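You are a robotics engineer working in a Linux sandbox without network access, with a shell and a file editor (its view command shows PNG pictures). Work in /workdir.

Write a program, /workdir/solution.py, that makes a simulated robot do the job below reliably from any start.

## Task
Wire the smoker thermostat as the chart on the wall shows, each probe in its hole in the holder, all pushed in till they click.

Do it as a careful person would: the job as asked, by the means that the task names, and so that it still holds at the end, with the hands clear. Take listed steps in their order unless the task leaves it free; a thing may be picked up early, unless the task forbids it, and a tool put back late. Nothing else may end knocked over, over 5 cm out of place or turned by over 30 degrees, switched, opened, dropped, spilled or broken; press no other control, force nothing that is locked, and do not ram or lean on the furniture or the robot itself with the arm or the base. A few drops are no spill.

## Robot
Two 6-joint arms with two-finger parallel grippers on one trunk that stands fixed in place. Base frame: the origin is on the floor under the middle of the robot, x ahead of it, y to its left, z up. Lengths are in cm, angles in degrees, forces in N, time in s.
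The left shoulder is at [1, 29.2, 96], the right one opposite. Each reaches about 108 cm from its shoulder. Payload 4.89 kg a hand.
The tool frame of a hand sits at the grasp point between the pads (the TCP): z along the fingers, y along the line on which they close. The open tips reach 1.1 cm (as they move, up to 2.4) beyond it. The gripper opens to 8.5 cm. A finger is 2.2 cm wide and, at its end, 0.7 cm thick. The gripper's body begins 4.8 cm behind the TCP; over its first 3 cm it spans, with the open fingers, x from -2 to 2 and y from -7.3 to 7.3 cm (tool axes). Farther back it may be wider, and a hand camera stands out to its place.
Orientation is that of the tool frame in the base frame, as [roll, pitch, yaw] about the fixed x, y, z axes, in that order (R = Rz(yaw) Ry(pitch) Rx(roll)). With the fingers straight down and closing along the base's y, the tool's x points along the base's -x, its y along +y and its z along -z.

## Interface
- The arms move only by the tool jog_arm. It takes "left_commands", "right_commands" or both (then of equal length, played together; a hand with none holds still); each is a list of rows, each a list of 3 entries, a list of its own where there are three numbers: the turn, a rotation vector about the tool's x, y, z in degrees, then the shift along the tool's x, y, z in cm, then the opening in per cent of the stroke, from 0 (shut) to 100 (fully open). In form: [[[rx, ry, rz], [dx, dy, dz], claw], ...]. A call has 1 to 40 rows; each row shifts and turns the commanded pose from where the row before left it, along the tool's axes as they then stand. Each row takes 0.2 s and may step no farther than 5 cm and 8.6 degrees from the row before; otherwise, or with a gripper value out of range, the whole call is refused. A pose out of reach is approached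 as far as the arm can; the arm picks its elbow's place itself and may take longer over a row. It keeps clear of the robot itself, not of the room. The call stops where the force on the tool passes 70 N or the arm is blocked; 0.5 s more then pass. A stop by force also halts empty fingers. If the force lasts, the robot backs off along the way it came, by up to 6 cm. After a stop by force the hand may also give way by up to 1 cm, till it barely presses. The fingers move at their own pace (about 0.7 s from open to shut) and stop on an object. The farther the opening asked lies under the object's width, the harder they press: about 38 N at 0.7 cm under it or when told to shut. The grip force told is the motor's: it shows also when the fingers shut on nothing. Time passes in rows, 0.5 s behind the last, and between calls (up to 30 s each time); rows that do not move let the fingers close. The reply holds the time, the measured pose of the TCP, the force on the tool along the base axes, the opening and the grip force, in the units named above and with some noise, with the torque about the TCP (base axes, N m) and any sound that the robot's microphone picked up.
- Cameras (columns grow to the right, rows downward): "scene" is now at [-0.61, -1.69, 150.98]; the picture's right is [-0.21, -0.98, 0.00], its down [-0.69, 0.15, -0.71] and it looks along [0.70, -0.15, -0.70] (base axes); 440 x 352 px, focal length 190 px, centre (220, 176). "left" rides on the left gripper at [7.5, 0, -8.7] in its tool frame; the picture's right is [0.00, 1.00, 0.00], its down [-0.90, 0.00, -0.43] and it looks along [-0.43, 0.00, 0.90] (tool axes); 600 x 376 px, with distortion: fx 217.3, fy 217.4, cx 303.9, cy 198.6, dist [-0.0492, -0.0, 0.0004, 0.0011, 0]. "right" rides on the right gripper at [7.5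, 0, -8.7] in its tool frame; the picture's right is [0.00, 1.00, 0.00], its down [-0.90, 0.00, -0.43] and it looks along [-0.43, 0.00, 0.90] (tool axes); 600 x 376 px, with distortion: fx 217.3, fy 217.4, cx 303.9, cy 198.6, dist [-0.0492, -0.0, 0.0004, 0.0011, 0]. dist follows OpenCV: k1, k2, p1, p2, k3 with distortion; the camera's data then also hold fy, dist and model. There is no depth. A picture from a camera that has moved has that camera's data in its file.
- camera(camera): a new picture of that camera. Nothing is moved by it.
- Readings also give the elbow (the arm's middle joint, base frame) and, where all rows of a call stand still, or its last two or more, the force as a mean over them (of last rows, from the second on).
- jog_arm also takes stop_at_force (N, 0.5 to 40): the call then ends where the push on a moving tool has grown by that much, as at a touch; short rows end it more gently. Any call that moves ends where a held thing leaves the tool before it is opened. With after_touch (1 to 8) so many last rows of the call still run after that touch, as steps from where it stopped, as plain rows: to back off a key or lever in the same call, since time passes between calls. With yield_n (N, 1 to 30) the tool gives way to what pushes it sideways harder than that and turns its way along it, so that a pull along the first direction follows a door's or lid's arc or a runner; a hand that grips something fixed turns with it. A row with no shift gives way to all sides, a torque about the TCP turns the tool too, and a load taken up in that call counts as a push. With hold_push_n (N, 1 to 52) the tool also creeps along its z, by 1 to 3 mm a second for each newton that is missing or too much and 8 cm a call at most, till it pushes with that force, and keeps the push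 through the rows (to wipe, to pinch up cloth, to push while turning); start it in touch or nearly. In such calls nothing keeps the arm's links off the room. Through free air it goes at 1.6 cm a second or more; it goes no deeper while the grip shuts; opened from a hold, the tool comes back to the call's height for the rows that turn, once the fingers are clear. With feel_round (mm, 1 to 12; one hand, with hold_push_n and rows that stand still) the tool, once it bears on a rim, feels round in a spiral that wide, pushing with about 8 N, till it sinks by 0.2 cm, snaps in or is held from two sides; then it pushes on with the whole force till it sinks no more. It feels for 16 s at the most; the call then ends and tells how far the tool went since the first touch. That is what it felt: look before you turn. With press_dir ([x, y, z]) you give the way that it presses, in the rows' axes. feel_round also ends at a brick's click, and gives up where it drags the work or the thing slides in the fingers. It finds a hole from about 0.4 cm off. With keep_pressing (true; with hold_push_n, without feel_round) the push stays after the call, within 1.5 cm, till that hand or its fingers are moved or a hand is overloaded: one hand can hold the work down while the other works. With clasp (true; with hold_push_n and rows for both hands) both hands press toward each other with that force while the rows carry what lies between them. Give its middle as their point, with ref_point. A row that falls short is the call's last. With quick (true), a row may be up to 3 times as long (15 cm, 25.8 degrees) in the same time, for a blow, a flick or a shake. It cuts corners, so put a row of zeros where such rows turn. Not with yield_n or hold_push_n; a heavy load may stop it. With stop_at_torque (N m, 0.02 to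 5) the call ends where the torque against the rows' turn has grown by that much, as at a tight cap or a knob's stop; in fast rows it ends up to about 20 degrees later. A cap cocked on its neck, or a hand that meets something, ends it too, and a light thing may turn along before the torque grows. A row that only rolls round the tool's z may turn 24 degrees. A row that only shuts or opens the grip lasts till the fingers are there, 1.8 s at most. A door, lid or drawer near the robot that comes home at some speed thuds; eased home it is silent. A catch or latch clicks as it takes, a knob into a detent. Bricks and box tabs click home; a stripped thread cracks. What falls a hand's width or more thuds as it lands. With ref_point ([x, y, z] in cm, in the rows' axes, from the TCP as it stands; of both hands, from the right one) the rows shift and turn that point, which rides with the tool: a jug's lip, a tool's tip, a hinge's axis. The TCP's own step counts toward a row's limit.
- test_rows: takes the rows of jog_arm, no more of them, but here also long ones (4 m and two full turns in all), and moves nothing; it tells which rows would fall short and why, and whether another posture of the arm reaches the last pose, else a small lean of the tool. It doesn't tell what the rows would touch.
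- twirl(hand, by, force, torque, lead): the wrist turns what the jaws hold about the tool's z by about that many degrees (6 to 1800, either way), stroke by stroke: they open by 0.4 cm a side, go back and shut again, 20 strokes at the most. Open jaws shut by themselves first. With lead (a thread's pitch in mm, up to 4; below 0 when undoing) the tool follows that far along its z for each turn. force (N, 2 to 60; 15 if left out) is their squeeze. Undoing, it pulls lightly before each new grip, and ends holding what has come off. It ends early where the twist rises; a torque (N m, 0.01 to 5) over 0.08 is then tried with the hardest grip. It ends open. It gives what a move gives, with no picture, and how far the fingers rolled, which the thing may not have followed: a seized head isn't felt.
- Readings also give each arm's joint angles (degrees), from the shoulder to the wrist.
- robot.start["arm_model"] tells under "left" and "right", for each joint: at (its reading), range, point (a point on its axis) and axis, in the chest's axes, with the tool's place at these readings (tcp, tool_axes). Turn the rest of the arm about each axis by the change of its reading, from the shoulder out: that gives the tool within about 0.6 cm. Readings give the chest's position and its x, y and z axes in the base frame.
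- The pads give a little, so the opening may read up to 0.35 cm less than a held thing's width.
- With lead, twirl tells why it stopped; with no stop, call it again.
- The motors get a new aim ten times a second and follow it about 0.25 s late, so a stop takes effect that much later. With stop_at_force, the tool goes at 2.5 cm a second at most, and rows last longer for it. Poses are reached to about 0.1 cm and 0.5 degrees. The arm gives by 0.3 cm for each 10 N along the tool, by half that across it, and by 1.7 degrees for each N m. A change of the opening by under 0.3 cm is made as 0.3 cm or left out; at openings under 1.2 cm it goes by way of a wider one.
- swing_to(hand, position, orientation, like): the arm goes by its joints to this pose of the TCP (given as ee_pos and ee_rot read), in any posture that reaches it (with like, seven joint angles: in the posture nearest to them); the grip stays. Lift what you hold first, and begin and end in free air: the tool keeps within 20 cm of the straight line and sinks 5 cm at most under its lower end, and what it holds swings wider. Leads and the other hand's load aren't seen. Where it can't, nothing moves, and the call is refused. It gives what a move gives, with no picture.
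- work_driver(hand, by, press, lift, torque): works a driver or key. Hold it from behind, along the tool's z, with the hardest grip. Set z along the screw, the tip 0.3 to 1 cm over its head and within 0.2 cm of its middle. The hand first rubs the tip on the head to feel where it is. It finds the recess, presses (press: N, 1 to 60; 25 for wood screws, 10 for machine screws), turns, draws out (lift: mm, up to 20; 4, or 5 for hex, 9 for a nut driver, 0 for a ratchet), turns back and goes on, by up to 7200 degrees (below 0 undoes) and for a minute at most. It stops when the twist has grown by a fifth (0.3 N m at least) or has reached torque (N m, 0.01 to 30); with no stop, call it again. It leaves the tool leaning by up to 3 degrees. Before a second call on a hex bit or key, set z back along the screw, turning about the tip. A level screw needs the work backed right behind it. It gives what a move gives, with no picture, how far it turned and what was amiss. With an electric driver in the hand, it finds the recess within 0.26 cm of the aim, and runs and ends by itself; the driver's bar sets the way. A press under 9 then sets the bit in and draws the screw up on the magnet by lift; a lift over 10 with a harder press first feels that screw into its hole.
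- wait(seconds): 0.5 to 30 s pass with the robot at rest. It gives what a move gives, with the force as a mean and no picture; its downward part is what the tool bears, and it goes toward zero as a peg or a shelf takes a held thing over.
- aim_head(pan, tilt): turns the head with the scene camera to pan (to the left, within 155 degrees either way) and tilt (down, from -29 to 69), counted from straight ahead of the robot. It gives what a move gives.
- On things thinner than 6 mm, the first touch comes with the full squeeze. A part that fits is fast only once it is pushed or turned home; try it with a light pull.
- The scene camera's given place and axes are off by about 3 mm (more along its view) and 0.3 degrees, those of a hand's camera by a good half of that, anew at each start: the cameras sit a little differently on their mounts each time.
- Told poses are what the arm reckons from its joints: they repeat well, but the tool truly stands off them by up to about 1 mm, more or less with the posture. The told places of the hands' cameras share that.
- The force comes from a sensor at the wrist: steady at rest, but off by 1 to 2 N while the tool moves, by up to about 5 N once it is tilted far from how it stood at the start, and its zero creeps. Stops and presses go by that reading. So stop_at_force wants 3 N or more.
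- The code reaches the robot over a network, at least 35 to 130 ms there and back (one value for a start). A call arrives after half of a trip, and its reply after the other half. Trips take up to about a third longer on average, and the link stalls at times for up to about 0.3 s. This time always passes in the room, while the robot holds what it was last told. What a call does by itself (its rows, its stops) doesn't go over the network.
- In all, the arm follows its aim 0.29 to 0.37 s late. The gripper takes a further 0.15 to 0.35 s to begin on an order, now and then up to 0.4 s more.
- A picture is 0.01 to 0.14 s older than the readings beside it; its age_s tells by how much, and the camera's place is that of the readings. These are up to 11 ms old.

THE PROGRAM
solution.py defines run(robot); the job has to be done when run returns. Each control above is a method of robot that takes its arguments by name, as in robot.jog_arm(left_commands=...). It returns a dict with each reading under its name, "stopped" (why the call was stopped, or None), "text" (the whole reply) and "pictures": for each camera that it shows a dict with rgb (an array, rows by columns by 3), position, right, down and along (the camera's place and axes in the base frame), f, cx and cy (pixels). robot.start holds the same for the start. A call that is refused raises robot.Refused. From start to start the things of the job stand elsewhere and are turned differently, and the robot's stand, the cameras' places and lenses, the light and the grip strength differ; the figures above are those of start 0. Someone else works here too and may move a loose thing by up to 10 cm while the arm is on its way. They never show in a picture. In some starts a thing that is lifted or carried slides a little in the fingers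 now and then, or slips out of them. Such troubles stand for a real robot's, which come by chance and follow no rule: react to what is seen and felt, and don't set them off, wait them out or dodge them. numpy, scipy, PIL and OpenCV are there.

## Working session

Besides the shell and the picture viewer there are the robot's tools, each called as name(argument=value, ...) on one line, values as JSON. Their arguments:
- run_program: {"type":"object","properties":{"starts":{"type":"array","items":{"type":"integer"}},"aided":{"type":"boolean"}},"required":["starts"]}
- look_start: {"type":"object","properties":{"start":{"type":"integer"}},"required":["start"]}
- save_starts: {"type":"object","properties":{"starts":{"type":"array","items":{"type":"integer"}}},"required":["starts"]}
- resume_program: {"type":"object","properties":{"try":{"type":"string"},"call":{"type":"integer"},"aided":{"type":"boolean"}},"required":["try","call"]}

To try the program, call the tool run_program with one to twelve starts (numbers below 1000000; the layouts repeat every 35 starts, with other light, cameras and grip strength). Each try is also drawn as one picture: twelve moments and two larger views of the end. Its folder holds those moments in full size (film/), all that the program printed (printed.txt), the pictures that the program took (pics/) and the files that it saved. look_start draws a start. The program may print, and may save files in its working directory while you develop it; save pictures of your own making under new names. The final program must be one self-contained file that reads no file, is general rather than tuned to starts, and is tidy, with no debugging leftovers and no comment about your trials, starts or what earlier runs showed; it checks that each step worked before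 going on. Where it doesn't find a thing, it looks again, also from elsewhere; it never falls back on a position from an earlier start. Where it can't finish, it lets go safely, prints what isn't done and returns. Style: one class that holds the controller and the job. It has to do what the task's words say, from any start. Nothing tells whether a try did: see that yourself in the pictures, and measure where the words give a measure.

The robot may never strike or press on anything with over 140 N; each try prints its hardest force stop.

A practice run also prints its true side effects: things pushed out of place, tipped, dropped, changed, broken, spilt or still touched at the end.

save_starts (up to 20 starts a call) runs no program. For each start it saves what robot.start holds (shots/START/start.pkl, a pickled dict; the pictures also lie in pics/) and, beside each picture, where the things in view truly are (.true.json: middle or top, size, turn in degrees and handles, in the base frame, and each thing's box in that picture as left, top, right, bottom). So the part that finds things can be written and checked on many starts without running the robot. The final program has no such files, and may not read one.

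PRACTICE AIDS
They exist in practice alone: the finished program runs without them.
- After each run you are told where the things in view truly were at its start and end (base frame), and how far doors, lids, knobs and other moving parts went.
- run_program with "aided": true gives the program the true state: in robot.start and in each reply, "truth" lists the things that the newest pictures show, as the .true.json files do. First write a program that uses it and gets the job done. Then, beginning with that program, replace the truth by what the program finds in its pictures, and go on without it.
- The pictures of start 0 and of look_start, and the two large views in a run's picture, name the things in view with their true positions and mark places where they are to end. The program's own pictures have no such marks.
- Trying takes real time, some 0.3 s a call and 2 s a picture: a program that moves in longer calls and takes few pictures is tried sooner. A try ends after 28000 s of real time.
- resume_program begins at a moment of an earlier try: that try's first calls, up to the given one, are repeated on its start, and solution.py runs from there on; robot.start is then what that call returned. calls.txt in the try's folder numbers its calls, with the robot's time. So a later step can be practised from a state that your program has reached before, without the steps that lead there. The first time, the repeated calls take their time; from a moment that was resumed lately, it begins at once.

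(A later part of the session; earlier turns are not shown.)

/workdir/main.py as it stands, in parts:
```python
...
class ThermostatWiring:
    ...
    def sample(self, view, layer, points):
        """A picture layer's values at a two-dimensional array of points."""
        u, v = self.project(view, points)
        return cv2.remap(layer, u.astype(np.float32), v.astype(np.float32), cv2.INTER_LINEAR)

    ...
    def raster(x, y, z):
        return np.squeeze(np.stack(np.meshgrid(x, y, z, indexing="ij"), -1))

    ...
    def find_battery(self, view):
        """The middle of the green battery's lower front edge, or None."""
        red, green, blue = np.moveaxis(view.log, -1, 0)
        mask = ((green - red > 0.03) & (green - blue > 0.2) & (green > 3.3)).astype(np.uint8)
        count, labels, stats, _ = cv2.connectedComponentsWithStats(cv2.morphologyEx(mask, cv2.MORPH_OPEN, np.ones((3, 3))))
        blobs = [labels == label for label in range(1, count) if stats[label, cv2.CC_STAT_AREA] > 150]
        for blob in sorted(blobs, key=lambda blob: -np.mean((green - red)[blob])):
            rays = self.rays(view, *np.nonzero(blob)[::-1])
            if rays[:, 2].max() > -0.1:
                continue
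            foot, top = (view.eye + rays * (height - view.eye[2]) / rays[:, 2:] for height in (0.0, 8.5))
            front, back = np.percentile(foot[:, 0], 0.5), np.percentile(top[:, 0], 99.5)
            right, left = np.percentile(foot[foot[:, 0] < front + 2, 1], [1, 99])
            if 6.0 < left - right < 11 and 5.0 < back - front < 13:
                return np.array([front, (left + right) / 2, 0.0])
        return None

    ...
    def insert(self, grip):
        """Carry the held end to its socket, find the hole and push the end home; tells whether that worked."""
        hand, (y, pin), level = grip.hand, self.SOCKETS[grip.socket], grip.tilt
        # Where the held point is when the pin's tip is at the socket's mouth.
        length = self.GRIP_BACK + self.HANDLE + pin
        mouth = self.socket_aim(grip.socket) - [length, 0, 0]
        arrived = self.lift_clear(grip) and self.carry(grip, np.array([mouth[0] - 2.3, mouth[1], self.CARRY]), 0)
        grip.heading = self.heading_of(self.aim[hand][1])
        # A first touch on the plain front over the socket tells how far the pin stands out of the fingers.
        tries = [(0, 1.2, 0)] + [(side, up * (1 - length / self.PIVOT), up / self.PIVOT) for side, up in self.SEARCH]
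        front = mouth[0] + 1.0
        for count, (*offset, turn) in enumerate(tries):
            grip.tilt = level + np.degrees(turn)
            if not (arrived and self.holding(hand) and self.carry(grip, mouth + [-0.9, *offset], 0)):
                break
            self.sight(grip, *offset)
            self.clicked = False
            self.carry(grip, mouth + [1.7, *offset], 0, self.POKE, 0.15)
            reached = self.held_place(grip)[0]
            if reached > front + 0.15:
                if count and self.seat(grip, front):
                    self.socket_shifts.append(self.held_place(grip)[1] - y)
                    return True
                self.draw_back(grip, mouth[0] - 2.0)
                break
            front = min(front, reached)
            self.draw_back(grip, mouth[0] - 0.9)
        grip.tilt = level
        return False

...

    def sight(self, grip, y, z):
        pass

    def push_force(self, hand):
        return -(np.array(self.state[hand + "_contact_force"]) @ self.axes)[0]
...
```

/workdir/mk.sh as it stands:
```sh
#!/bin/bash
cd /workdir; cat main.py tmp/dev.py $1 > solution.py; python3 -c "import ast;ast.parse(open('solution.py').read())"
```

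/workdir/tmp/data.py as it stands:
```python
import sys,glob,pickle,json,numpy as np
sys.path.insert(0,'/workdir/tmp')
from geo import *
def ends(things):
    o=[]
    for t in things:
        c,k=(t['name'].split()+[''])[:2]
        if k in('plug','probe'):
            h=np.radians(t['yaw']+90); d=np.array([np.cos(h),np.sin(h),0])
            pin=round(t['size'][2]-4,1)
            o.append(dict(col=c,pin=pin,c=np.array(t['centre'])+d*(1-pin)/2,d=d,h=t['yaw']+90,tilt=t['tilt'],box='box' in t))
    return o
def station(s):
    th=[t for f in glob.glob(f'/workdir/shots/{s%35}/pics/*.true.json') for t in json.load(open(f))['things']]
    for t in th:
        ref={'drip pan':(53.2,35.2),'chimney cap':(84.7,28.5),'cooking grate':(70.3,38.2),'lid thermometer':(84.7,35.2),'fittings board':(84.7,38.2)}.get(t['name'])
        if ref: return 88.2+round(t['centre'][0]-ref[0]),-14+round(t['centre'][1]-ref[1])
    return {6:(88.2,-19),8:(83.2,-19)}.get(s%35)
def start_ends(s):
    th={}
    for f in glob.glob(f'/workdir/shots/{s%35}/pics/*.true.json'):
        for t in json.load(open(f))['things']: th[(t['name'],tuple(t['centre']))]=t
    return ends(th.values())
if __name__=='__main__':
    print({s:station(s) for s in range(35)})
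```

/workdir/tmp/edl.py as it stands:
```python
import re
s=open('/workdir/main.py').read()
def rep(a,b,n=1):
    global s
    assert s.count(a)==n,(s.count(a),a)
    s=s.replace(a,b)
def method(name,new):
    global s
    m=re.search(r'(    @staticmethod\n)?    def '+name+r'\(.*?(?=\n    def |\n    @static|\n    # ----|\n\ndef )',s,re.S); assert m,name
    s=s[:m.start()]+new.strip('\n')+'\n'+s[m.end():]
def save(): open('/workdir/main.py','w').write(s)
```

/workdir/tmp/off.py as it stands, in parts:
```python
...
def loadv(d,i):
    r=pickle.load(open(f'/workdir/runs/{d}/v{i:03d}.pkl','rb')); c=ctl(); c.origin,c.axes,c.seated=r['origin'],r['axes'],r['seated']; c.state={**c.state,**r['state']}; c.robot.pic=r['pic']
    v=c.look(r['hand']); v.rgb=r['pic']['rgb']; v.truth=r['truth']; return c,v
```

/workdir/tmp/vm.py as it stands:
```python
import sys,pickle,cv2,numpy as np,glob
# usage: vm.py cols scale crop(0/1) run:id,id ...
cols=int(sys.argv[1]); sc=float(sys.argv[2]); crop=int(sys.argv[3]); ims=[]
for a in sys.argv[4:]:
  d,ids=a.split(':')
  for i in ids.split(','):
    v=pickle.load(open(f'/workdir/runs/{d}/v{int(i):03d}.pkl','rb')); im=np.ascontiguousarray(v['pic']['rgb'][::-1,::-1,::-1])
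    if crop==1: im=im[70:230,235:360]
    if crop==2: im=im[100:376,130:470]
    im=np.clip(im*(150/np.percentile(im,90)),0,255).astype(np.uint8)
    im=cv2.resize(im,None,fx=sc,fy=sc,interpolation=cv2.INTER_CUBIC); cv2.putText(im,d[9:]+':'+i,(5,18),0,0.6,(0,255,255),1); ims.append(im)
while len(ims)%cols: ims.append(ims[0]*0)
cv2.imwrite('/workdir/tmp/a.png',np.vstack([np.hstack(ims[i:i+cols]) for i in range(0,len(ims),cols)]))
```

```bash
cd /workdir && cat > tmp/batchk.py <<'EOF'
import sys; sys.path.insert(0,'/workdir/tmp')
from off import *
import glob,os,cv2
seen={}
for d in sorted(glob.glob('runs/0[12]*_start*')):
    if os.path.exists(d+'/v000.pkl'): seen[d.split('start')[1]]=os.path.basename(d)
rows=[]
for s,d in seen.items():
    try: c,v=loadv(d,0)
    except Exception as e: continue
    X,Y=station(int(s)); 
    if abs(c.origin[0])>1: continue
    b=c.find_battery(v)
    r,g,bl=np.moveaxis(v.log,-1,0)
    top=c.raster(X+np.linspace(1,8,8),Y+26+np.linspace(-3.5,3.5,8),8.5); front=c.raster(X,Y+26+np.linspace(-3.8,3.8,12),np.linspace(.5,3,6))
    wood=c.raster(X-np.linspace(2,20,12),Y+26+np.linspace(-30,5,22),0)
    f=lambda P:[np.median(c.sample(v,l,P)) for l in (g-r,g-bl,g)]
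    rows.append([int(s),*(b[:2]-[X,Y+26] if b is not None else (99,99)),*f(top),*f(front),*f(wood)])
R=np.array(rows); print(len(R)); print('min',R.min(0)); print('max',R.max(0)); print('mean',R.mean(0)); print('sd',R.std(0))
EOF
python3 tmp/batchk.py
```

```text
Traceback (most recent call last):
  File "/workdir/tmp/batchk.py", line 11, in <module>
    X,Y=station(int(s));
    ^^^
TypeError: cannot unpack non-iterable NoneType object
```

```bash
cd /workdir && sed -i "s|    X,Y=station(int(s)); |    m=re.search(r'origin \\\\[ *([\\\\d.]+) +(-[\\\\d.]+)',open('runs/'+d+'/log.txt').read())\n    if not m: continue\n    X,Y=round(float(m[1])/5-.6)*5+3.2,round((float(m[2])+14)/5)*5-14|; s/import glob,os,cv2/import glob,os,cv2,re/" tmp/batchk.py && python3 tmp/batchk.py
```

```text
49
min [ 0.   -0.28 -0.52  0.2   0.24  4.53  0.04  0.35  4.24 -0.33  0.34  4.68]
max [61.    1.03  0.47  0.37  0.41  5.33  0.25  0.52  4.95 -0.11  0.51  5.46]
mean [25.49  0.44 -0.02  0.3   0.33  4.82  0.14  0.43  4.51 -0.21  0.42  4.97]
sd [15.99  0.31  0.19  0.04  0.04  0.14  0.05  0.04  0.12  0.04  0.04  0.14]
```

```bash
cd /workdir && python3 tmp/vm.py 2 1 0 027_start1:0 027_start8:0 027_start10:0 024_start43:0 2>&1 | tail -3
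```

```text
(no output)
```

View /workdir/tmp/a.png

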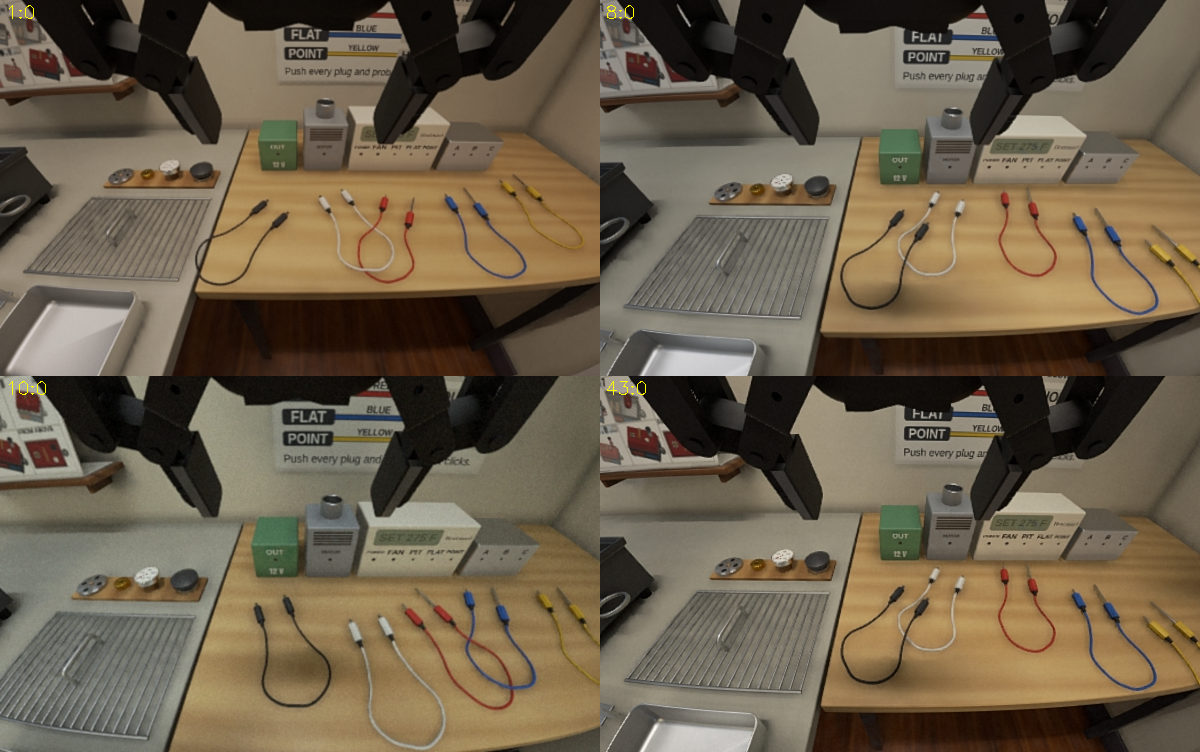

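```bash
cd /workdir && cat > tmp/e31.py <<'EOF'
from edl import *
rep('''        mask = ((green - red > 0.03) & (green - blue > 0.2) & (green > 3.3)).astype(np.uint8)
''','''        # The camera's colour cast is taken from the wood, which makes up the warmest part of the picture.
        lit = green > np.median(green) - 1.0
        wood = lit & (red - blue > np.percentile((red - blue)[lit], 65))
        cool, warm = (hue - np.median(hue[wood]) for hue in (green - red, green - blue))
        mask = (lit & (cool > 0.26) & (warm > -0.22)).astype(np.uint8)
''')
rep("key=lambda blob: -np.mean((green - red)[blob])","key=lambda blob: -np.mean(cool[blob])")
rep('''            self.sight(grip, *offset)
''','')
rep('''    def sight(self, grip, y, z):
        pass

''','')
save()
EOF
cd tmp && python3 e31.py && cd .. && python3 - <<'EOF'
import re
s=open('/workdir/tmp/batchk.py').read()
s=s.replace("    f=lambda P:[np.median(c.sample(v,l,P)) for l in (g-r,g-bl,g)]","""    lit=g>np.median(g)-1; w=lit&(r-bl>np.percentile((r-bl)[lit],65))
    f=lambda P:[np.median(c.sample(v,l,P))-np.median(l[m]) for l,m in ((g-r,w),(g-bl,w),(g,g>0))]""")
open('/workdir/tmp/batchk.py','w').write(s)
EOF
python3 tmp/batchk.py
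```

```text
49
min [ 0.   -0.28 -0.46  0.46 -0.1  -0.04  0.24 -0.02 -0.33 -0.   -0.01  0.06]
max [61.    1.35  0.45  0.55 -0.08  0.19  0.43  0.02 -0.12  0.1   0.01  0.34]
mean [25.49  0.46 -0.02  0.52 -0.1   0.09  0.36  0.01 -0.22  0.01 -0.    0.24]
sd [15.99  0.31  0.19  0.02  0.    0.06  0.04  0.01  0.05  0.01  0.    0.07]
```

```bash
cd /workdir && for t in 0.15 0.18 0.21; do sed -i -E "s/\(cool > 0\.[0-9]+\)/(cool > $t)/" main.py; echo $t; python3 tmp/batchk.py | cut -c1-30; done
```

```text
0.15
49
min [ 0.   -0.66 -0.56  0.46 -
max [61.    1.01  0.43  0.55 -
mean [25.49  0.12 -0.06  0.52 
sd [15.99  0.31  0.2   0.02  0
0.18
49
min [ 0.   -0.65 -0.56  0.46 -
max [61.    1.01  0.45  0.55 -
mean [25.49  0.26 -0.06  0.52 
sd [15.99  0.33  0.2   0.02  0
0.21
49
min [ 0.   -0.29 -0.56  0.46 -
max [61.    1.03  0.41  0.55 -
mean [25.49  0.33 -0.03  0.52 
sd [15.99  0.29  0.18  0.02  0
```

```bash
cd /workdir && sed -i -E "s/\(cool > 0\.[0-9]+\)/(cool > 0.19)/" main.py && cp main.py tmp/main_v10.py && ./mk.sh
```

```text
(no output)
```

run_program(starts=[116,152,188,224,260,296,332,369,405,441,477,513])

```text
start 116: the program ran to its end; ended at 788 s after 338 calls; force stops 0; side effects: none; picture: runs/028_start116/film.png
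truly, at the start (base frame, cm): black lead middle [71.3, 10.8, 74.3]; black plug middle [80.4, 14.4, 74.7], turned -84.0 degrees; black plug middle [81.0, 9.2, 74.7], turned -84.0 degrees; white lead middle [70.3, -6.2, 74.3]; white plug middle [79.7, -3.1, 74.7], turned -87.0 degrees; white plug middle [80.0, -8.3, 74.7], turned -87.0 degrees; red lead middle [73.0, -9.3, 74.3]; red plug middle [82.8, -12.8, 74.7], turned -124.0 degrees; red probe middle [80.1, -17.2, 74.7], turned -123.0 degrees; blue lead middle [68.7, -26.6, 74.3]; blue plug middle [79.0, -27.9, 74.7], turned -111.0 degrees; blue probe middle [77.4, -32.9, 74.7], turned -111.0 degrees; yellow lead middle [65.3, -38.9, 74.3]; yellow plug middle [75.6, -37.9, 74.7], turned -98.0 degrees; yellow probe middle [75.2, -43.0, 74.7], turned -98.0 degrees; drip pan middle [53.2, 30.2, 76.1], turned 0.0 degrees
truly, at the end (base frame, cm): black lead middle [77.9, -2.3, 76.9]; black plug middle [86.5, 7.0, 79.0], turned -90.0 degrees; white lead middle [77.4, -9.2, 76.6]; white plug middle [86.5, -3.2, 79.0], turned -90.0 degrees; red lead middle [78.7, -29.0, 76.8]; red probe middle [88.5, -37.2, 79.0], turned -90.0 degrees; blue lead middle [78.6, -32.2, 76.6]; yellow lead middle [77.6, -30.1, 77.0]; yellow plug middle [86.7, -26.6, 79.0], turned -90.0 degrees; yellow probe middle [88.5, -33.0, 79.0], turned -90.0 degrees; drip pan middle [53.2, 30.2, 76.1], turned 0.0 degrees; peppered brisket piece middle [50.1, 50.5, 76.0], turned 0.0 degrees; heat baffle middle [57.3, 50.2, 77.2], turned 0.0 degrees; cooking grate middle [70.3, 33.2, 75.9], turned -90.0 degrees
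blue lead: pushed into FLAT
blue lead: pushed into HOLDER C
red lead: pushed into HOLDER B
red lead: pushed into PIT
yellow lead: pushed into POINT
yellow lead: pushed into HOLDER A
white lead: pushed into FAN
white lead: pushed into BLOWER
black lead: pushed into POWER
black lead: pushed into BATTERY
all five leads are wired
calls 338 pics 60 clock 787.9

start 152: the program ran to its end; ended at 890 s after 396 calls; force stops 0; side effects: none; picture: runs/028_start152/film.png
truly, at the start (base frame, cm): black lead middle [55.9, 13.9, 74.1]; black plug middle [65.8, 14.2, 74.7], turned -103.0 degrees; black plug middle [64.6, 9.3, 74.7], turned -103.0 degrees; white lead middle [67.2, 8.4, 74.3]; white plug middle [77.0, 9.6, 74.7], turned -98.0 degrees; white plug middle [76.2, 4.5, 74.7], turned -98.0 degrees; red lead middle [63.9, -10.1, 74.3]; red plug middle [74.1, -11.6, 74.7], turned -112.0 degrees; red probe middle [72.5, -16.5, 74.7], turned -112.0 degrees; blue lead middle [63.0, -25.8, 74.3]; blue plug middle [73.0, -23.4, 74.7], turned -90.0 degrees; blue probe middle [73.3, -28.6, 74.7], turned -90.0 degrees; yellow lead middle [64.5, -45.5, 74.3]; yellow plug middle [71.7, -38.0, 74.7], turned -58.0 degrees; yellow probe middle [74.7, -42.2, 74.7], turned -57.0 degrees; drip pan middle [48.2, 35.2, 76.1], turned 0.0 degrees
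truly, at the end (base frame, cm): black lead middle [73.0, 2.9, 76.7]; black plug middle [81.5, 12.0, 79.0], turned -90.0 degrees; black plug middle [81.5, -6.4, 79.0], turned -90.0 degrees; white lead middle [72.5, -4.1, 76.3]; white plug middle [81.5, 1.8, 79.0], turned -90.0 degrees; white plug middle [81.5, -10.2, 79.0], turned -90.0 degrees; red lead middle [73.4, -23.6, 77.0]; red plug middle [81.7, -14.0, 79.0], turned -90.0 degrees; red probe middle [83.5, -32.2, 79.0], turned -90.0 degrees; blue lead middle [73.6, -27.1, 77.4]; blue plug middle [81.7, -17.8, 79.0], turned -90.0 degrees; blue probe middle [83.5, -36.4, 79.0], turned -90.0 degrees; yellow lead middle [72.5, -25.1, 77.2]; yellow plug middle [81.7, -21.6, 79.0], turned -90.0 degrees; yellow probe middle [83.5, -28.0, 79.0], turned -90.0 degrees; drip pan middle [48.2, 35.2, 76.1], turned 0.0 degrees
blue lead: pushed into FLAT
blue lead: pushed into HOLDER C
red lead: pushed into HOLDER B
red lead: pushed into PIT
yellow lead: pushed into POINT
yellow lead: pushed into HOLDER A
white lead: pushed into FAN
white lead: pushed into BLOWER
black lead: pushed into BATTERY
black lead: pushed into POWER
all five leads are wired
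calls 396 pics 64 clock 890.3

start 188: the program ran to its end; ended at 722 s after 308 calls; force stops 0; side effects: none; picture: runs/028_start188/film.png
truly, at the start (base frame, cm): black lead middle [70.7, 14.5, 74.3]; black plug middle [79.7, 18.5, 74.7], turned -82.0 degrees; black plug middle [80.4, 13.3, 74.7], turned -82.0 degrees; white lead middle [68.6, -0.7, 74.4]; white plug middle [78.3, 0.8, 74.7], turned -96.0 degrees; white plug middle [77.7, -4.4, 74.7], turned -98.0 degrees; red lead middle [70.3, -7.7, 74.3]; red plug middle [80.4, -9.8, 74.7], turned -115.0 degrees; red probe middle [78.5, -14.6, 74.7], turned -115.0 degrees; blue lead middle [64.5, -22.8, 74.3]; blue plug middle [74.6, -20.9, 74.7], turned -93.0 degrees; blue probe middle [74.6, -26.1, 74.7], turned -93.0 degrees; yellow lead middle [68.0, -37.7, 74.3]; yellow plug middle [76.9, -32.6, 74.7], turned -74.0 degrees; yellow probe middle [78.7, -37.5, 74.7], turned -74.0 degrees; drip pan middle [53.2, 35.2, 76.1], turned 0.0 degrees
truly, at the end (base frame, cm): black lead middle [77.9, 2.7, 76.9]; black plug middle [86.5, 12.0, 79.0], turned -90.0 degrees; white lead middle [77.5, -4.1, 76.4]; white plug middle [86.5, 1.8, 79.0], turned -90.0 degrees; red lead middle [78.6, -23.6, 76.8]; red probe middle [88.5, -32.2, 79.0], turned -90.0 degrees; blue lead middle [78.6, -27.2, 76.6]; blue probe middle [88.5, -36.4, 79.0], turned -90.0 degrees; yellow lead middle [77.6, -25.2, 76.9]; yellow probe middle [88.5, -28.0, 79.0], turned -90.0 degrees; drip pan middle [53.2, 35.2, 76.1], turned 0.0 degrees; cooking grate middle [70.3, 38.2, 75.9], turned -90.0 degrees; heat baffle middle [57.3, 55.2, 77.2], turned 0.0 degrees; peppered brisket piece middle [50.1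, 55.5, 76.0], turned 0.0 degrees
blue lead: pushed into FLAT
blue lead: pushed into HOLDER C
red lead: pushed into HOLDER B
red lead: pushed into PIT
yellow lead: pushed into POINT
yellow lead: pushed into HOLDER A
white lead: pushed into BLOWER
white lead: pushed into FAN
black lead: pushed into POWER
black lead: pushed into BATTERY
all five leads are wired
calls 308 pics 56 clock 722.1

start 224: the program ran to its end; ended at 788 s after 332 calls; force stops 0; side effects: none; picture: runs/028_start224/film.png
truly, at the start (base frame, cm): black lead middle [68.4, 9.9, 74.3]; black plug middle [75.5, 16.8, 74.7], turned -61.0 degrees; black plug middle [78.0, 12.3, 74.7], turned -61.0 degrees; white lead middle [69.7, -3.0, 74.3]; white plug middle [77.0, 3.6, 74.7], turned -63.0 degrees; white plug middle [79.3, -1.0, 74.7], turned -63.0 degrees; red lead middle [68.2, -18.5, 74.3]; red plug middle [75.5, -11.1, 74.7], turned -58.0 degrees; red probe middle [78.5, -15.3, 74.7], turned -58.0 degrees; blue lead middle [65.1, -24.8, 74.4]; blue plug middle [75.1, -22.4, 74.7], turned -91.0 degrees; blue probe middle [75.5, -27.6, 74.7], turned -88.0 degrees; yellow lead middle [68.4, -35.4, 74.3]; yellow plug middle [78.6, -37.3, 74.7], turned -115.0 degrees; yellow probe middle [76.7, -42.1, 74.7], turned -114.0 degrees
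truly, at the end (base frame, cm): black lead middle [78.0, 2.7, 76.8]; black plug middle [86.5, 12.0, 79.0], turned -90.0 degrees; white lead middle [77.4, -4.3, 76.3]; white plug middle [86.5, 1.8, 79.0], turned -90.0 degrees; red lead middle [78.6, -23.6, 76.8]; red probe middle [88.5, -32.2, 79.0], turned -90.0 degrees; blue lead middle [78.7, -27.2, 76.6]; blue probe middle [88.5, -36.4, 79.0], turned -90.0 degrees; yellow lead middle [77.6, -25.2, 76.9]; yellow probe middle [88.5, -28.0, 79.0], turned -90.0 degrees; drip pan middle [53.2, 35.2, 76.1], turned 0.0 degrees; cooking grate middle [70.3, 38.2, 75.9], turned -90.0 degrees; heat baffle middle [57.3, 55.2, 77.2], turned 0.0 degrees; peppered brisket piece middle [50.1, 55.5, 76.0], turned 0.0 degrees
blue lead: pushed into FLAT
blue lead: pushed into HOLDER C
red lead: pushed into HOLDER B
red lead: pushed into PIT
yellow lead: pushed into POINT
yellow lead: pushed into HOLDER A
white lead: pushed into FAN
white lead: pushed into BLOWER
black lead: pushed into POWER
black lead: pushed into BATTERY
all five leads are wired
calls 332 pics 56 clock 787.5

start 260: the program ran to its end; ended at 747 s after 317 calls; force stops 0; side effects: none; picture: runs/028_start260/film.png
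truly, at the start (base frame, cm): black lead middle [73.5, 4.9, 74.3]; black plug middle [80.1, 12.2, 74.7], turned -58.0 degrees; black plug middle [82.9, 7.9, 74.7], turned -58.0 degrees; white lead middle [65.9, -3.1, 74.3]; white plug middle [75.6, -1.0, 74.7], turned -93.0 degrees; white plug middle [75.3, -6.2, 74.7], turned -93.0 degrees; red lead middle [70.0, -11.4, 74.3]; red plug middle [80.4, -11.9, 74.7], turned -106.0 degrees; red probe middle [79.2, -16.9, 74.7], turned -106.0 degrees; blue lead middle [72.6, -20.9, 74.3]; blue plug middle [82.8, -22.6, 74.7], turned -113.0 degrees; blue probe middle [81.1, -27.5, 74.7], turned -113.0 degrees; yellow lead middle [77.8, -48.7, 74.3]; yellow plug middle [85.0, -41.3, 74.7], turned -58.0 degrees; yellow probe middle [88.0, -45.6, 74.7], turned -58.0 degrees; drip pan middle [53.2, 35.2, 76.1], turned 0.0 degrees
truly, at the end (base frame, cm): black lead middle [78.0, 2.9, 76.7]; black plug middle [86.5, 12.0, 79.0], turned -90.0 degrees; white lead middle [77.5, -4.6, 76.4]; white plug middle [86.5, 1.8, 79.0], turned -90.0 degrees; red lead middle [78.6, -23.6, 76.7]; red probe middle [88.5, -32.2, 79.0], turned -90.0 degrees; blue lead middle [78.7, -27.2, 76.5]; blue probe middle [88.5, -36.4, 79.0], turned -90.0 degrees; yellow lead middle [77.7, -25.3, 76.8]; yellow probe middle [88.5, -28.0, 79.0], turned -90.0 degrees; drip pan middle [53.2, 35.2, 76.1], turned 0.0 degrees; cooking grate middle [70.3, 38.2, 75.9], turned -90.0 degrees; heat baffle middle [57.3, 55.2, 77.2], turned 0.0 degrees; peppered brisket piece middle [50.1, 55.5, 76.0], turned 0.0 degrees
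blue lead: pushed into FLAT
blue lead: pushed into HOLDER C
red lead: pushed into HOLDER B
red lead: pushed into PIT
yellow lead: pushed into POINT
yellow lead: pushed into HOLDER A
white lead: pushed into FAN
white lead: pushed into BLOWER
black lead: pushed into BATTERY
black lead: pushed into POWER
all five leads are wired
calls 317 pics 57 clock 747.0

start 296: the program ran to its end; ended at 698 s after 302 calls; force stops 0; side effects: none; picture: runs/028_start296/film.png
truly, at the start (base frame, cm): black lead middle [67.4, 13.8, 74.3]; black plug middle [77.2, 12.9, 74.7], turned -110.0 degrees; black plug middle [75.4, 8.1, 74.7], turned -110.0 degrees; white lead middle [73.7, -4.1, 74.3]; white plug middle [81.4, 2.1, 74.7], turned -67.0 degrees; white plug middle [83.4, -2.7, 74.7], turned -66.0 degrees; red lead middle [67.9, -11.0, 74.4]; red plug middle [78.2, -11.5, 74.7], turned -104.0 degrees; red probe middle [77.1, -16.4, 74.7], turned -106.0 degrees; blue lead middle [67.2, -24.6, 74.3]; blue plug middle [77.0, -21.4, 74.7], turned -86.0 degrees; blue probe middle [77.7, -26.5, 74.7], turned -86.0 degrees; yellow lead middle [69.5, -43.1, 74.3]; yellow plug middle [78.6, -38.2, 74.7], turned -75.0 degrees; yellow probe middle [80.2, -43.1, 74.7], turned -75.0 degrees; drip pan middle [53.2, 35.2, 76.1], turned 0.0 degrees
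truly, at the end (base frame, cm): black lead middle [78.0, 2.7, 76.8]; black plug middle [86.5, 12.0, 79.0], turned -90.0 degrees; white lead middle [77.4, -4.2, 76.5]; white plug middle [86.5, 1.8, 79.0], turned -90.0 degrees; red lead middle [78.5, -23.6, 76.9]; red probe middle [88.5, -32.2, 79.0], turned -90.0 degrees; blue lead middle [78.6, -27.2, 76.7]; blue probe middle [88.5, -36.4, 79.0], turned -90.0 degrees; yellow lead middle [77.6, -25.0, 77.1]; yellow probe middle [88.5, -28.0, 79.0], turned -90.0 degrees; drip pan middle [53.2, 35.2, 76.1], turned 0.0 degrees; cooking grate middle [70.3, 38.2, 75.9], turned -90.0 degrees; heat baffle middle [57.3, 55.2, 77.2], turned 0.0 degrees; peppered brisket piece middle [50.1, 55.5, 76.0], turned 0.0 degrees
blue lead: pushed into FLAT
blue lead: pushed into HOLDER C
red lead: pushed into HOLDER B
red lead: pushed into PIT
yellow lead: pushed into POINT
yellow lead: pushed into HOLDER A
white lead: pushed into FAN
white lead: pushed into BLOWER
black lead: pushed into POWER
black lead: pushed into BATTERY
all five leads are wired
calls 302 pics 56 clock 698.2

start 332: the program ran to its end; ended at 702 s after 307 calls; force stops 0; side effects: none; picture: runs/028_start332/film.png
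truly, at the start (base frame, cm): black lead middle [61.9, 8.1, 74.3]; black plug middle [71.2, 11.3, 74.7], turned -86.0 degrees; black plug middle [71.6, 6.2, 74.7], turned -86.0 degrees; white lead middle [66.1, -4.1, 74.3]; white plug middle [75.8, -2.6, 74.7], turned -97.0 degrees; white plug middle [75.2, -7.7, 74.7], turned -97.0 degrees; red lead middle [65.6, -15.4, 74.3]; red plug middle [75.8, -13.4, 74.7], turned -94.0 degrees; red probe middle [75.8, -18.6, 74.7], turned -93.0 degrees; blue lead middle [62.3, -23.8, 74.5]; blue plug middle [72.1, -26.1, 74.7], turned -118.0 degrees; blue probe middle [70.3, -31.1, 74.7], turned -117.0 degrees; yellow lead middle [65.0, -48.1, 74.3]; yellow plug middle [73.7, -42.4, 74.7], turned -71.0 degrees; yellow probe middle [75.6, -47.2, 74.7], turned -71.0 degrees; drip pan middle [48.2, 30.2, 76.1], turned 0.0 degrees
truly, at the end (base frame, cm): black lead middle [73.0, -2.3, 76.8]; black plug middle [81.5, 7.0, 79.0], turned -90.0 degrees; white lead middle [72.5, -9.2, 76.4]; white plug middle [81.5, -3.2, 79.0], turned -90.0 degrees; red lead middle [74.1, -28.5, 76.1]; red probe middle [83.5, -37.2, 79.0], turned -90.0 degrees; blue lead middle [73.8, -32.2, 76.3]; yellow lead middle [72.7, -30.2, 76.8]; yellow plug middle [81.7, -26.6, 79.0], turned -90.0 degrees; yellow probe middle [83.5, -33.0, 79.0], turned -90.0 degrees; drip pan middle [48.2, 30.2, 76.1], turned 0.0 degrees; heat baffle middle [52.3, 50.2, 77.2], turned 0.0 degrees; cooking grate middle [65.3, 33.2, 75.9], turned -90.0 degrees; peppered brisket piece middle [45.1, 50.5, 76.0], turned 0.0 degrees; lid thermometer middle [79.7, 30.2, 76.7], turned -90.0 degrees; chimney cap middle [79.7, 23.5, 76.6], turned -90.0 degrees
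blue lead: pushed into FLAT
blue lead: pushed into HOLDER C
red lead: pushed into HOLDER B
red lead: pushed into PIT
yellow lead: pushed into POINT
yellow lead: pushed into HOLDER A
white lead: pushed into FAN
white lead: pushed into BLOWER
black lead: pushed into POWER
black lead: pushed into BATTERY
all five leads are wired
calls 307 pics 56 clock 701.9

start 369: the program ran to its end; ended at 614 s after 275 calls; force stops 0; side effects: none; picture: runs/028_start369/film.png
truly, at the start (base frame, cm): black lead middle [67.2, 9.2, 74.3]; black plug middle [76.9, 10.6, 74.7], turned -97.0 degrees; black plug middle [76.3, 5.5, 74.7], turned -97.0 degrees; white lead middle [61.4, -10.4, 74.3]; white plug middle [68.7, -3.8, 74.7], turned -64.0 degrees; white plug middle [71.0, -8.5, 74.7], turned -64.0 degrees; red lead middle [62.6, -20.7, 74.4]; red plug middle [71.4, -15.3, 74.7], turned -73.0 degrees; red probe middle [73.3, -20.2, 74.7], turned -73.0 degrees; blue lead middle [66.5, -25.5, 74.3]; blue plug middle [76.6, -27.7, 74.7], turned -116.0 degrees; blue probe middle [74.6, -32.5, 74.7], turned -116.0 degrees; yellow lead middle [65.4, -48.4, 74.3]; yellow plug middle [74.5, -43.6, 74.7], turned -76.0 degrees; yellow probe middle [76.1, -48.6, 74.7], turned -76.0 degrees
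truly, at the end (base frame, cm): black lead middle [73.0, -2.3, 76.8]; black plug middle [81.5, 7.0, 79.0], turned -90.0 degrees; white lead middle [72.4, -9.2, 76.4]; white plug middle [81.5, -3.2, 79.0], turned -90.0 degrees; red lead middle [73.5, -28.5, 76.9]; red probe middle [83.5, -37.2, 79.0], turned -90.0 degrees; blue lead middle [73.6, -32.2, 76.7]; yellow lead middle [72.6, -29.9, 77.2]; yellow plug middle [81.7, -26.6, 79.0], turned -90.0 degrees; yellow probe middle [83.5, -33.0, 79.0], turned -90.0 degrees; drip pan middle [48.2, 30.2, 76.1], turned 0.0 degrees; heat baffle middle [52.3, 50.2, 77.2], turned 0.0 degrees; cooking grate middle [65.3, 33.2, 75.9], turned -90.0 degrees; peppered brisket piece middle [45.1, 50.5, 76.0], turned 0.0 degrees; lid thermometer middle [79.7, 30.2, 76.7], turned -90.0 degrees; chimney cap middle [79.7, 23.5, 76.6], turned -90.0 degrees
blue lead: pushed into FLAT
blue lead: pushed into HOLDER C
red lead: pushed into HOLDER B
red lead: pushed into PIT
yellow lead: pushed into POINT
yellow lead: pushed into HOLDER A
white lead: pushed into FAN
white lead: pushed into BLOWER
black lead: pushed into POWER
black lead: pushed into BATTERY
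all five leads are wired
calls 275 pics 49 clock 614.3

start 405: the program ran to its end; ended at 682 s after 304 calls; force stops 0; side effects: none; picture: runs/028_start405/film.png
truly, at the start (base frame, cm): black lead middle [66.8, 13.7, 74.3]; black plug middle [76.3, 16.2, 74.7], turned -91.0 degrees; black plug middle [76.3, 11.0, 74.7], turned -91.0 degrees; white lead middle [59.2, 3.1, 74.2]; white plug middle [68.9, 1.7, 74.7], turned -113.0 degrees; white plug middle [66.9, -3.1, 74.7], turned -113.0 degrees; red lead middle [63.4, -14.6, 74.5]; red plug middle [71.5, -8.2, 74.7], turned -65.0 degrees; red probe middle [74.0, -12.8, 74.7], turned -66.0 degrees; blue lead middle [63.9, -19.6, 74.3]; blue plug middle [74.3, -19.5, 74.7], turned -103.0 degrees; blue probe middle [73.4, -24.6, 74.7], turned -103.0 degrees; yellow lead middle [64.0, -34.9, 74.3]; yellow plug middle [74.1, -37.4, 74.7], turned -118.0 degrees; yellow probe middle [71.9, -42.1, 74.7], turned -118.0 degrees
truly, at the end (base frame, cm): black lead middle [73.0, 2.7, 76.8]; black plug middle [81.5, 12.0, 79.0], turned -90.0 degrees; black plug middle [81.5, -6.4, 79.0], turned -90.0 degrees; white lead middle [72.4, -4.2, 76.5]; white plug middle [81.5, 1.8, 79.0], turned -90.0 degrees; white plug middle [81.5, -10.2, 79.0], turned -90.0 degrees; red lead middle [73.6, -23.6, 76.8]; red plug middle [81.7, -14.0, 79.0], turned -90.0 degrees; red probe middle [83.5, -32.2, 79.0], turned -90.0 degrees; blue lead middle [73.6, -27.2, 76.6]; blue plug middle [81.7, -17.8, 79.0], turned -90.0 degrees; blue probe middle [83.5, -36.4, 79.0], turned -90.0 degrees; yellow lead middle [72.6, -25.2, 77.0]; yellow plug middle [81.7, -21.6, 79.0], turned -90.0 degrees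; yellow probe middle [83.5, -28.0, 79.0], turned -90.0 degrees; drip pan middle [48.2, 35.2, 76.1], turned 0.0 degrees
blue lead: pushed into FLAT
blue lead: pushed into HOLDER C
red lead: pushed into HOLDER B
red lead: pushed into PIT
yellow lead: pushed into POINT
yellow lead: pushed into HOLDER A
white lead: pushed into FAN
white lead: pushed into BLOWER
black lead: pushed into POWER
black lead: pushed into BATTERY
all five leads are wired
calls 304 pics 56 clock 682.3

start 441: the program ran to its end; ended at 1015 s after 415 calls; force stops 0; side effects: none; picture: runs/028_start441/film.png
truly, at the start (base frame, cm): black lead middle [68.2, 12.7, 74.4]; black plug middle [76.8, 17.6, 74.7], turned -75.0 degrees; black plug middle [77.9, 12.5, 74.7], turned -78.0 degrees; white lead middle [67.0, 3.4, 74.3]; white plug middle [76.6, 1.2, 74.7], turned -119.0 degrees; white plug middle [74.2, -3.4, 74.7], turned -118.0 degrees; red lead middle [71.1, -8.6, 74.3]; red probe middle [80.5, -13.7, 74.7], turned -104.0 degrees; blue lead middle [66.3, -20.2, 74.3]; blue plug middle [76.2, -23.0, 74.7], turned -120.0 degrees; blue probe middle [73.9, -27.7, 74.7], turned -120.0 degrees; yellow lead middle [80.5, -40.4, 74.3]; yellow plug middle [90.8, -40.5, 74.7], turned -104.0 degrees; yellow probe middle [89.9, -45.5, 74.7], turned -104.0 degrees; drip pan middle [53.2, 35.2, 76.1], turned 0.0 degrees
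truly, at the end (base frame, cm): black lead middle [77.9, 2.7, 76.9]; black plug middle [86.5, 12.0, 79.0], turned -90.0 degrees; white lead middle [77.4, -4.2, 76.6]; white plug middle [86.5, 1.8, 79.1], turned -90.0 degrees; red lead middle [78.5, -23.6, 77.1]; red probe middle [88.5, -32.2, 79.0], turned -90.0 degrees; blue lead middle [78.5, -27.0, 77.3]; blue probe middle [88.5, -36.4, 79.0], turned -90.0 degrees; yellow lead middle [77.6, -25.0, 77.2]; yellow probe middle [88.5, -28.0, 79.0], turned -90.0 degrees; drip pan middle [53.2, 35.2, 76.1], turned 0.0 degrees; cooking grate middle [70.3, 38.2, 75.9], turned -90.0 degrees; heat baffle middle [57.3, 55.2, 77.2], turned 0.0 degrees; peppered brisket piece middle [50.1, 55.5, 76.0], turned 0.0 degrees
blue lead: pushed into FLAT
blue lead: pushed into HOLDER C
red lead: pushed into HOLDER B
red lead: pushed into PIT
yellow lead: pushed into POINT
yellow lead: pushed into HOLDER A
white lead: pushed into FAN
white lead: pushed into BLOWER
black lead: pushed into POWER
black lead: pushed into BATTERY
all five leads are wired
calls 415 pics 67 clock 1014.6

start 477: the program ran to its end; ended at 729 s after 302 calls; force stops 0; side effects: none; picture: runs/028_start477/film.png
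truly, at the start (base frame, cm): black lead middle [63.2, 8.2, 74.2]; black plug middle [71.0, 14.2, 74.7], turned -68.0 degrees; black plug middle [72.9, 9.5, 74.7], turned -68.0 degrees; white lead middle [72.4, -6.4, 74.3]; white plug middle [80.8, -1.4, 74.7], turned -74.0 degrees; white plug middle [82.2, -6.4, 74.7], turned -74.0 degrees; red lead middle [67.8, -13.3, 74.4]; red plug middle [77.7, -10.2, 74.7], turned -86.0 degrees; red probe middle [78.2, -15.3, 74.7], turned -86.0 degrees; blue lead middle [71.4, -29.7, 74.3]; blue plug middle [79.5, -23.2, 74.7], turned -65.0 degrees; blue probe middle [81.9, -27.8, 74.7], turned -65.0 degrees; yellow lead middle [71.7, -41.1, 74.3]; yellow plug middle [81.5, -37.6, 74.7], turned -84.0 degrees; yellow probe middle [82.3, -42.7, 74.7], turned -84.0 degrees; drip pan middle [53.2, 35.2, 76.1], turned 0.0 degrees
truly, at the end (base frame, cm): black lead middle [77.9, 2.8, 76.8]; black plug middle [86.5, 12.0, 79.0], turned -90.0 degrees; white lead middle [77.4, -4.2, 76.6]; white plug middle [86.5, 1.8, 79.0], turned -90.0 degrees; red lead middle [78.5, -23.5, 76.9]; red probe middle [88.5, -32.2, 79.0], turned -90.0 degrees; blue lead middle [78.6, -27.2, 76.7]; blue probe middle [88.5, -36.4, 79.0], turned -90.0 degrees; yellow lead middle [77.6, -25.1, 77.0]; yellow probe middle [88.5, -28.0, 79.0], turned -90.0 degrees; drip pan middle [53.2, 35.2, 76.1], turned 0.0 degrees; cooking grate middle [70.3, 38.2, 75.9], turned -90.0 degrees; heat baffle middle [57.3, 55.2, 77.2], turned 0.0 degrees; peppered brisket piece middle [50.1, 55.5, 76.0], turned 0.0 degrees
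blue lead: pushed into FLAT
blue lead: pushed into HOLDER C
red lead: pushed into HOLDER B
red lead: pushed into PIT
yellow lead: pushed into POINT
yellow lead: pushed into HOLDER A
white lead: pushed into FAN
white lead: pushed into BLOWER
black lead: pushed into POWER
black lead: pushed into BATTERY
all five leads are wired
calls 302 pics 56 clock 728.9

start 513: the program ran to its end; ended at 997 s after 437 calls; force stops 0; side effects: none; picture: runs/028_start513/film.png
truly, at the start (base frame, cm): black lead middle [63.9, 17.2, 74.3]; black plug middle [73.6, 15.3, 74.7], turned -116.0 degrees; black plug middle [71.3, 10.7, 74.7], turned -116.0 degrees; white lead middle [60.6, -6.0, 74.4]; white plug middle [68.2, 1.2, 74.7], turned -54.0 degrees; white plug middle [70.0, -4.6, 74.7], turned -64.0 degrees; red lead middle [61.3, -6.6, 74.4]; red plug middle [71.4, -9.8, 74.7], turned -122.0 degrees; red probe middle [68.5, -14.1, 74.7], turned -117.0 degrees; blue lead middle [58.4, -28.3, 74.3]; blue plug middle [67.9, -24.2, 74.7], turned -80.0 degrees; blue probe middle [69.1, -29.2, 74.7], turned -81.0 degrees; yellow lead middle [63.5, -33.9, 74.3]; yellow plug middle [73.8, -34.7, 74.7], turned -108.0 degrees; yellow probe middle [72.5, -39.7, 74.7], turned -109.0 degrees; chimney cap middle [74.7, 28.5, 76.6], turned -90.0 degrees
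truly, at the end (base frame, cm): black lead middle [68.1, 2.5, 76.6]; black plug middle [76.5, 12.0, 79.0], turned -90.0 degrees; black plug middle [76.5, -6.4, 79.0], turned -90.0 degrees; white lead middle [70.7, -8.3, 76.8]; white plug middle [76.5, 1.8, 79.0], turned -90.0 degrees; white plug middle [76.5, -10.2, 79.0], turned 89.0 degrees; red lead middle [68.8, -22.1, 77.0]; red plug middle [76.7, -14.0, 79.0], turned -91.0 degrees; red probe middle [78.5, -32.2, 79.0], turned -90.0 degrees; blue lead middle [68.6, -27.2, 77.0]; blue plug middle [76.7, -17.8, 79.0], turned -90.0 degrees; blue probe middle [78.5, -36.4, 79.0], turned -90.0 degrees; yellow lead middle [67.7, -25.3, 76.8]; yellow plug middle [76.7, -21.6, 79.0], turned -90.0 degrees; yellow probe middle [78.5, -28.0, 79.0], turned -90.0 degrees; drip pan middle [43.2, 35.2, 76.1], turned 0.0 degrees
blue lead: pushed into FLAT
blue lead: pushed into HOLDER C
red lead: pushed into HOLDER B
red lead: pushed into PIT
yellow lead: pushed into POINT
yellow lead: pushed into HOLDER A
white lead: pushed into BLOWER
white lead: pushed into FAN
black lead: pushed into POWER
black lead: pushed into BATTERY
all five leads are wired
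calls 437 pics 72 clock 997.3
```

```bash
cd /workdir; python3 tmp/sum.py 028 | sed "s/\['all five leads are wired', //" | cut -c1-420; for d in runs/028_*; do echo -n "$(grep -c 'snap$' $d/log.txt)/$(grep -c 'pop' $d/log.txt) "; done; echo; ls runs/028_start116 | grep -v pkl; head -c 600 runs/028_start116/calls.txt
```

```text
028_start116 | room put#32 put#50 | blu FLA(h-20) C(h-45) | red feel#123 B(h-34) put#143 PIT(h45) | yel POI(h-10) feel#226 feel#228 A(h-65)x3 | whi FAN(h4) BLO(h35) | bla POW(h5) BAT(h70) | insp == 'calls 338 pics 60 clock 787.9']
028_start152 | room put#32 put#50 | blu FLA(h0) feel#120 again#122 C(h-43)x9FAIL#126 drag#140 C(h-46 e3.0 c)x4 | red B(h-24 c) PIT(h66)x4 | yel POI(h-0) A(h-66) | whi FAN(h-9) BLO(h41) | bla BAT(h30) POW(h-47) | insp P == 'calls 396 pics 64 clock 890.3']
028_start188 | room put#32 put#50 | blu FLA(h-2) C(h-57) | red B(h-27) PIT(h49 s-15) | yel POI(h-10) A(h-64) | whi BLO(h-5) FAN(h-28) | bla POW(h9) BAT(h69) | insp == 'calls 308 pics 56 clock 722.1']
028_start224 | room put#32 put#50 | blu FLA(h-0) C(h-49) | red B(h30) PIT(h79) | yel POI(h-10) A(h-64) | whi feel#224 again#227 FAN(h27) BLO(h51) | bla POW(h28) BAT(h78)x4 | insp P == 'calls 332 pics 56 clock 787.5']
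028_start260 | room | blu FLA(h-22) C(h-26) | red B(h-18 c) PIT(h48 s-15) | yel POI(h32) put#157 A(h-74) | whi FAN(h-13) BLO(h-7) | bla put#252 BAT(h14) POW(h-28) | insp == 'calls 317 pics 57 clock 747.0']
028_start296 | room put#32 put#50 | blu FLA(h5) C(h-39) | red B(h-18) PIT(h67) | yel POI(h-12) A(h-76 s-15) | whi FAN(h23) BLO(h33) | bla POW(h-21) BAT(h59) | insp == 'calls 302 pics 56 clock 698.2']
028_start332 | room put#32 put#50 | blu FLA(h-27) C(h-45) | red B(h56) PIT(h72) | yel POI(h6 s15) A(h-63) | whi FAN(h-7) BLO(h32) | bla POW(h3) BAT(h71) | insp == 'calls 307 pics 56 clock 701.9']
028_start369 | room | blu FLA(h-25) feel#65 C(h-31) | red B(h5) PIT(h76) | yel POI(h15) A(h-64) | whi FAN(h26) BLO(h60) | bla POW(h-8) BAT(h42 s-15) | insp == 'calls 275 pics 49 clock 614.3']
028_start405 | room put#32 put#50 | blu FLA(h-12) C(h-29) | red B(h19)x3 PIT(h80) | yel POI(h-10) A(h-63) | whi FAN(h-24) BLO(h53) | bla POW(h-1) BAT(h60) | insp == 'calls 304 pics 56 clock 682.3']
028_start441 | room | blu FLA(h-28) feel#87 again#89 C(h-62)x9FAIL#93 drag#107 feel#145 feel#147 feel#149 C(h-57 e2.5)x5FAIL#151 put#151 feel#177 C(h-38 s-15) | red B(h-15) PIT(h48 s-15) | yel drag#243 POI(h2) feel#292 A(h-64) | whi FAN(h-29) BLO(h40)x4 | bla POW(h12) BAT(h75) | insp P == 'calls 415 pics 67 clock 1014.6']
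028_start477 | room put#32 put#50 | blu FLA(h26) C(h-23) | red B(h2) PIT(h73) | yel POI(h-9) A(h-63) | whi FAN(h14) BLO(h22) | bla POW(h22) BAT(h83) | insp == 'calls 302 pics 56 clock 728.9']
028_start513 | room put#32 put#50 | blu FLA(h10) feel#108 again#114 C(h-40)x5FAIL#118 drag#132 feel#161 C(h-53 c) | red B(h-29) PIT(h51) | yel POI(h-29 e4.5 c) A(h-63)x4 | whi BLO(h72) put#316 FAN(h52)x3 | bla POW(h-26) put#390 BAT(h41) | insp Pgone == 'calls 437 pics 72 clock 997.3']
10/0 10/0 10/0 10/0 10/0 10/0 10/0 10/0 10/0 10/0 10/0 10/0 
calls.txt
film
film.png
log.txt
pics
printed.txt
solution.py
1 1.5 s jog_arm
2 1.6 s camera
3 3.9 s jog_arm
4 6.6 s jog_arm
5 6.7 s camera
6 9.5 s jog_arm
7 11.2 s jog_arm
8 13.9 s jog_arm
9 14.0 s camera
10 16.8 s jog_arm
11 21.3 s jog_arm
12 24.2 s jog_arm
13 26.9 s jog_arm
14 27.0 s camera
15 29.9 s jog_arm
16 31.5 s jog_arm
17 34.3 s jog_arm
18 34.4 s camera
19 37.2 s jog_arm
20 38.7 s jog_arm
21 38.8 s camera
22 42.6 s jog_arm
23 42.6 s camera
24 45.3 s jog_arm
25 46.8 s jog_arm
26 49.8 s jog_arm
27 49.9 s camera
28 51.9 s jog_arm
29 54.1 s jog_arm
30 56.3 s jog_arm
31 57.5 s jog_arm
32 57.6 s camera
33 62.0 s jog_arm
34 67.6 s jog_arm
35 71.0 s jo
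```

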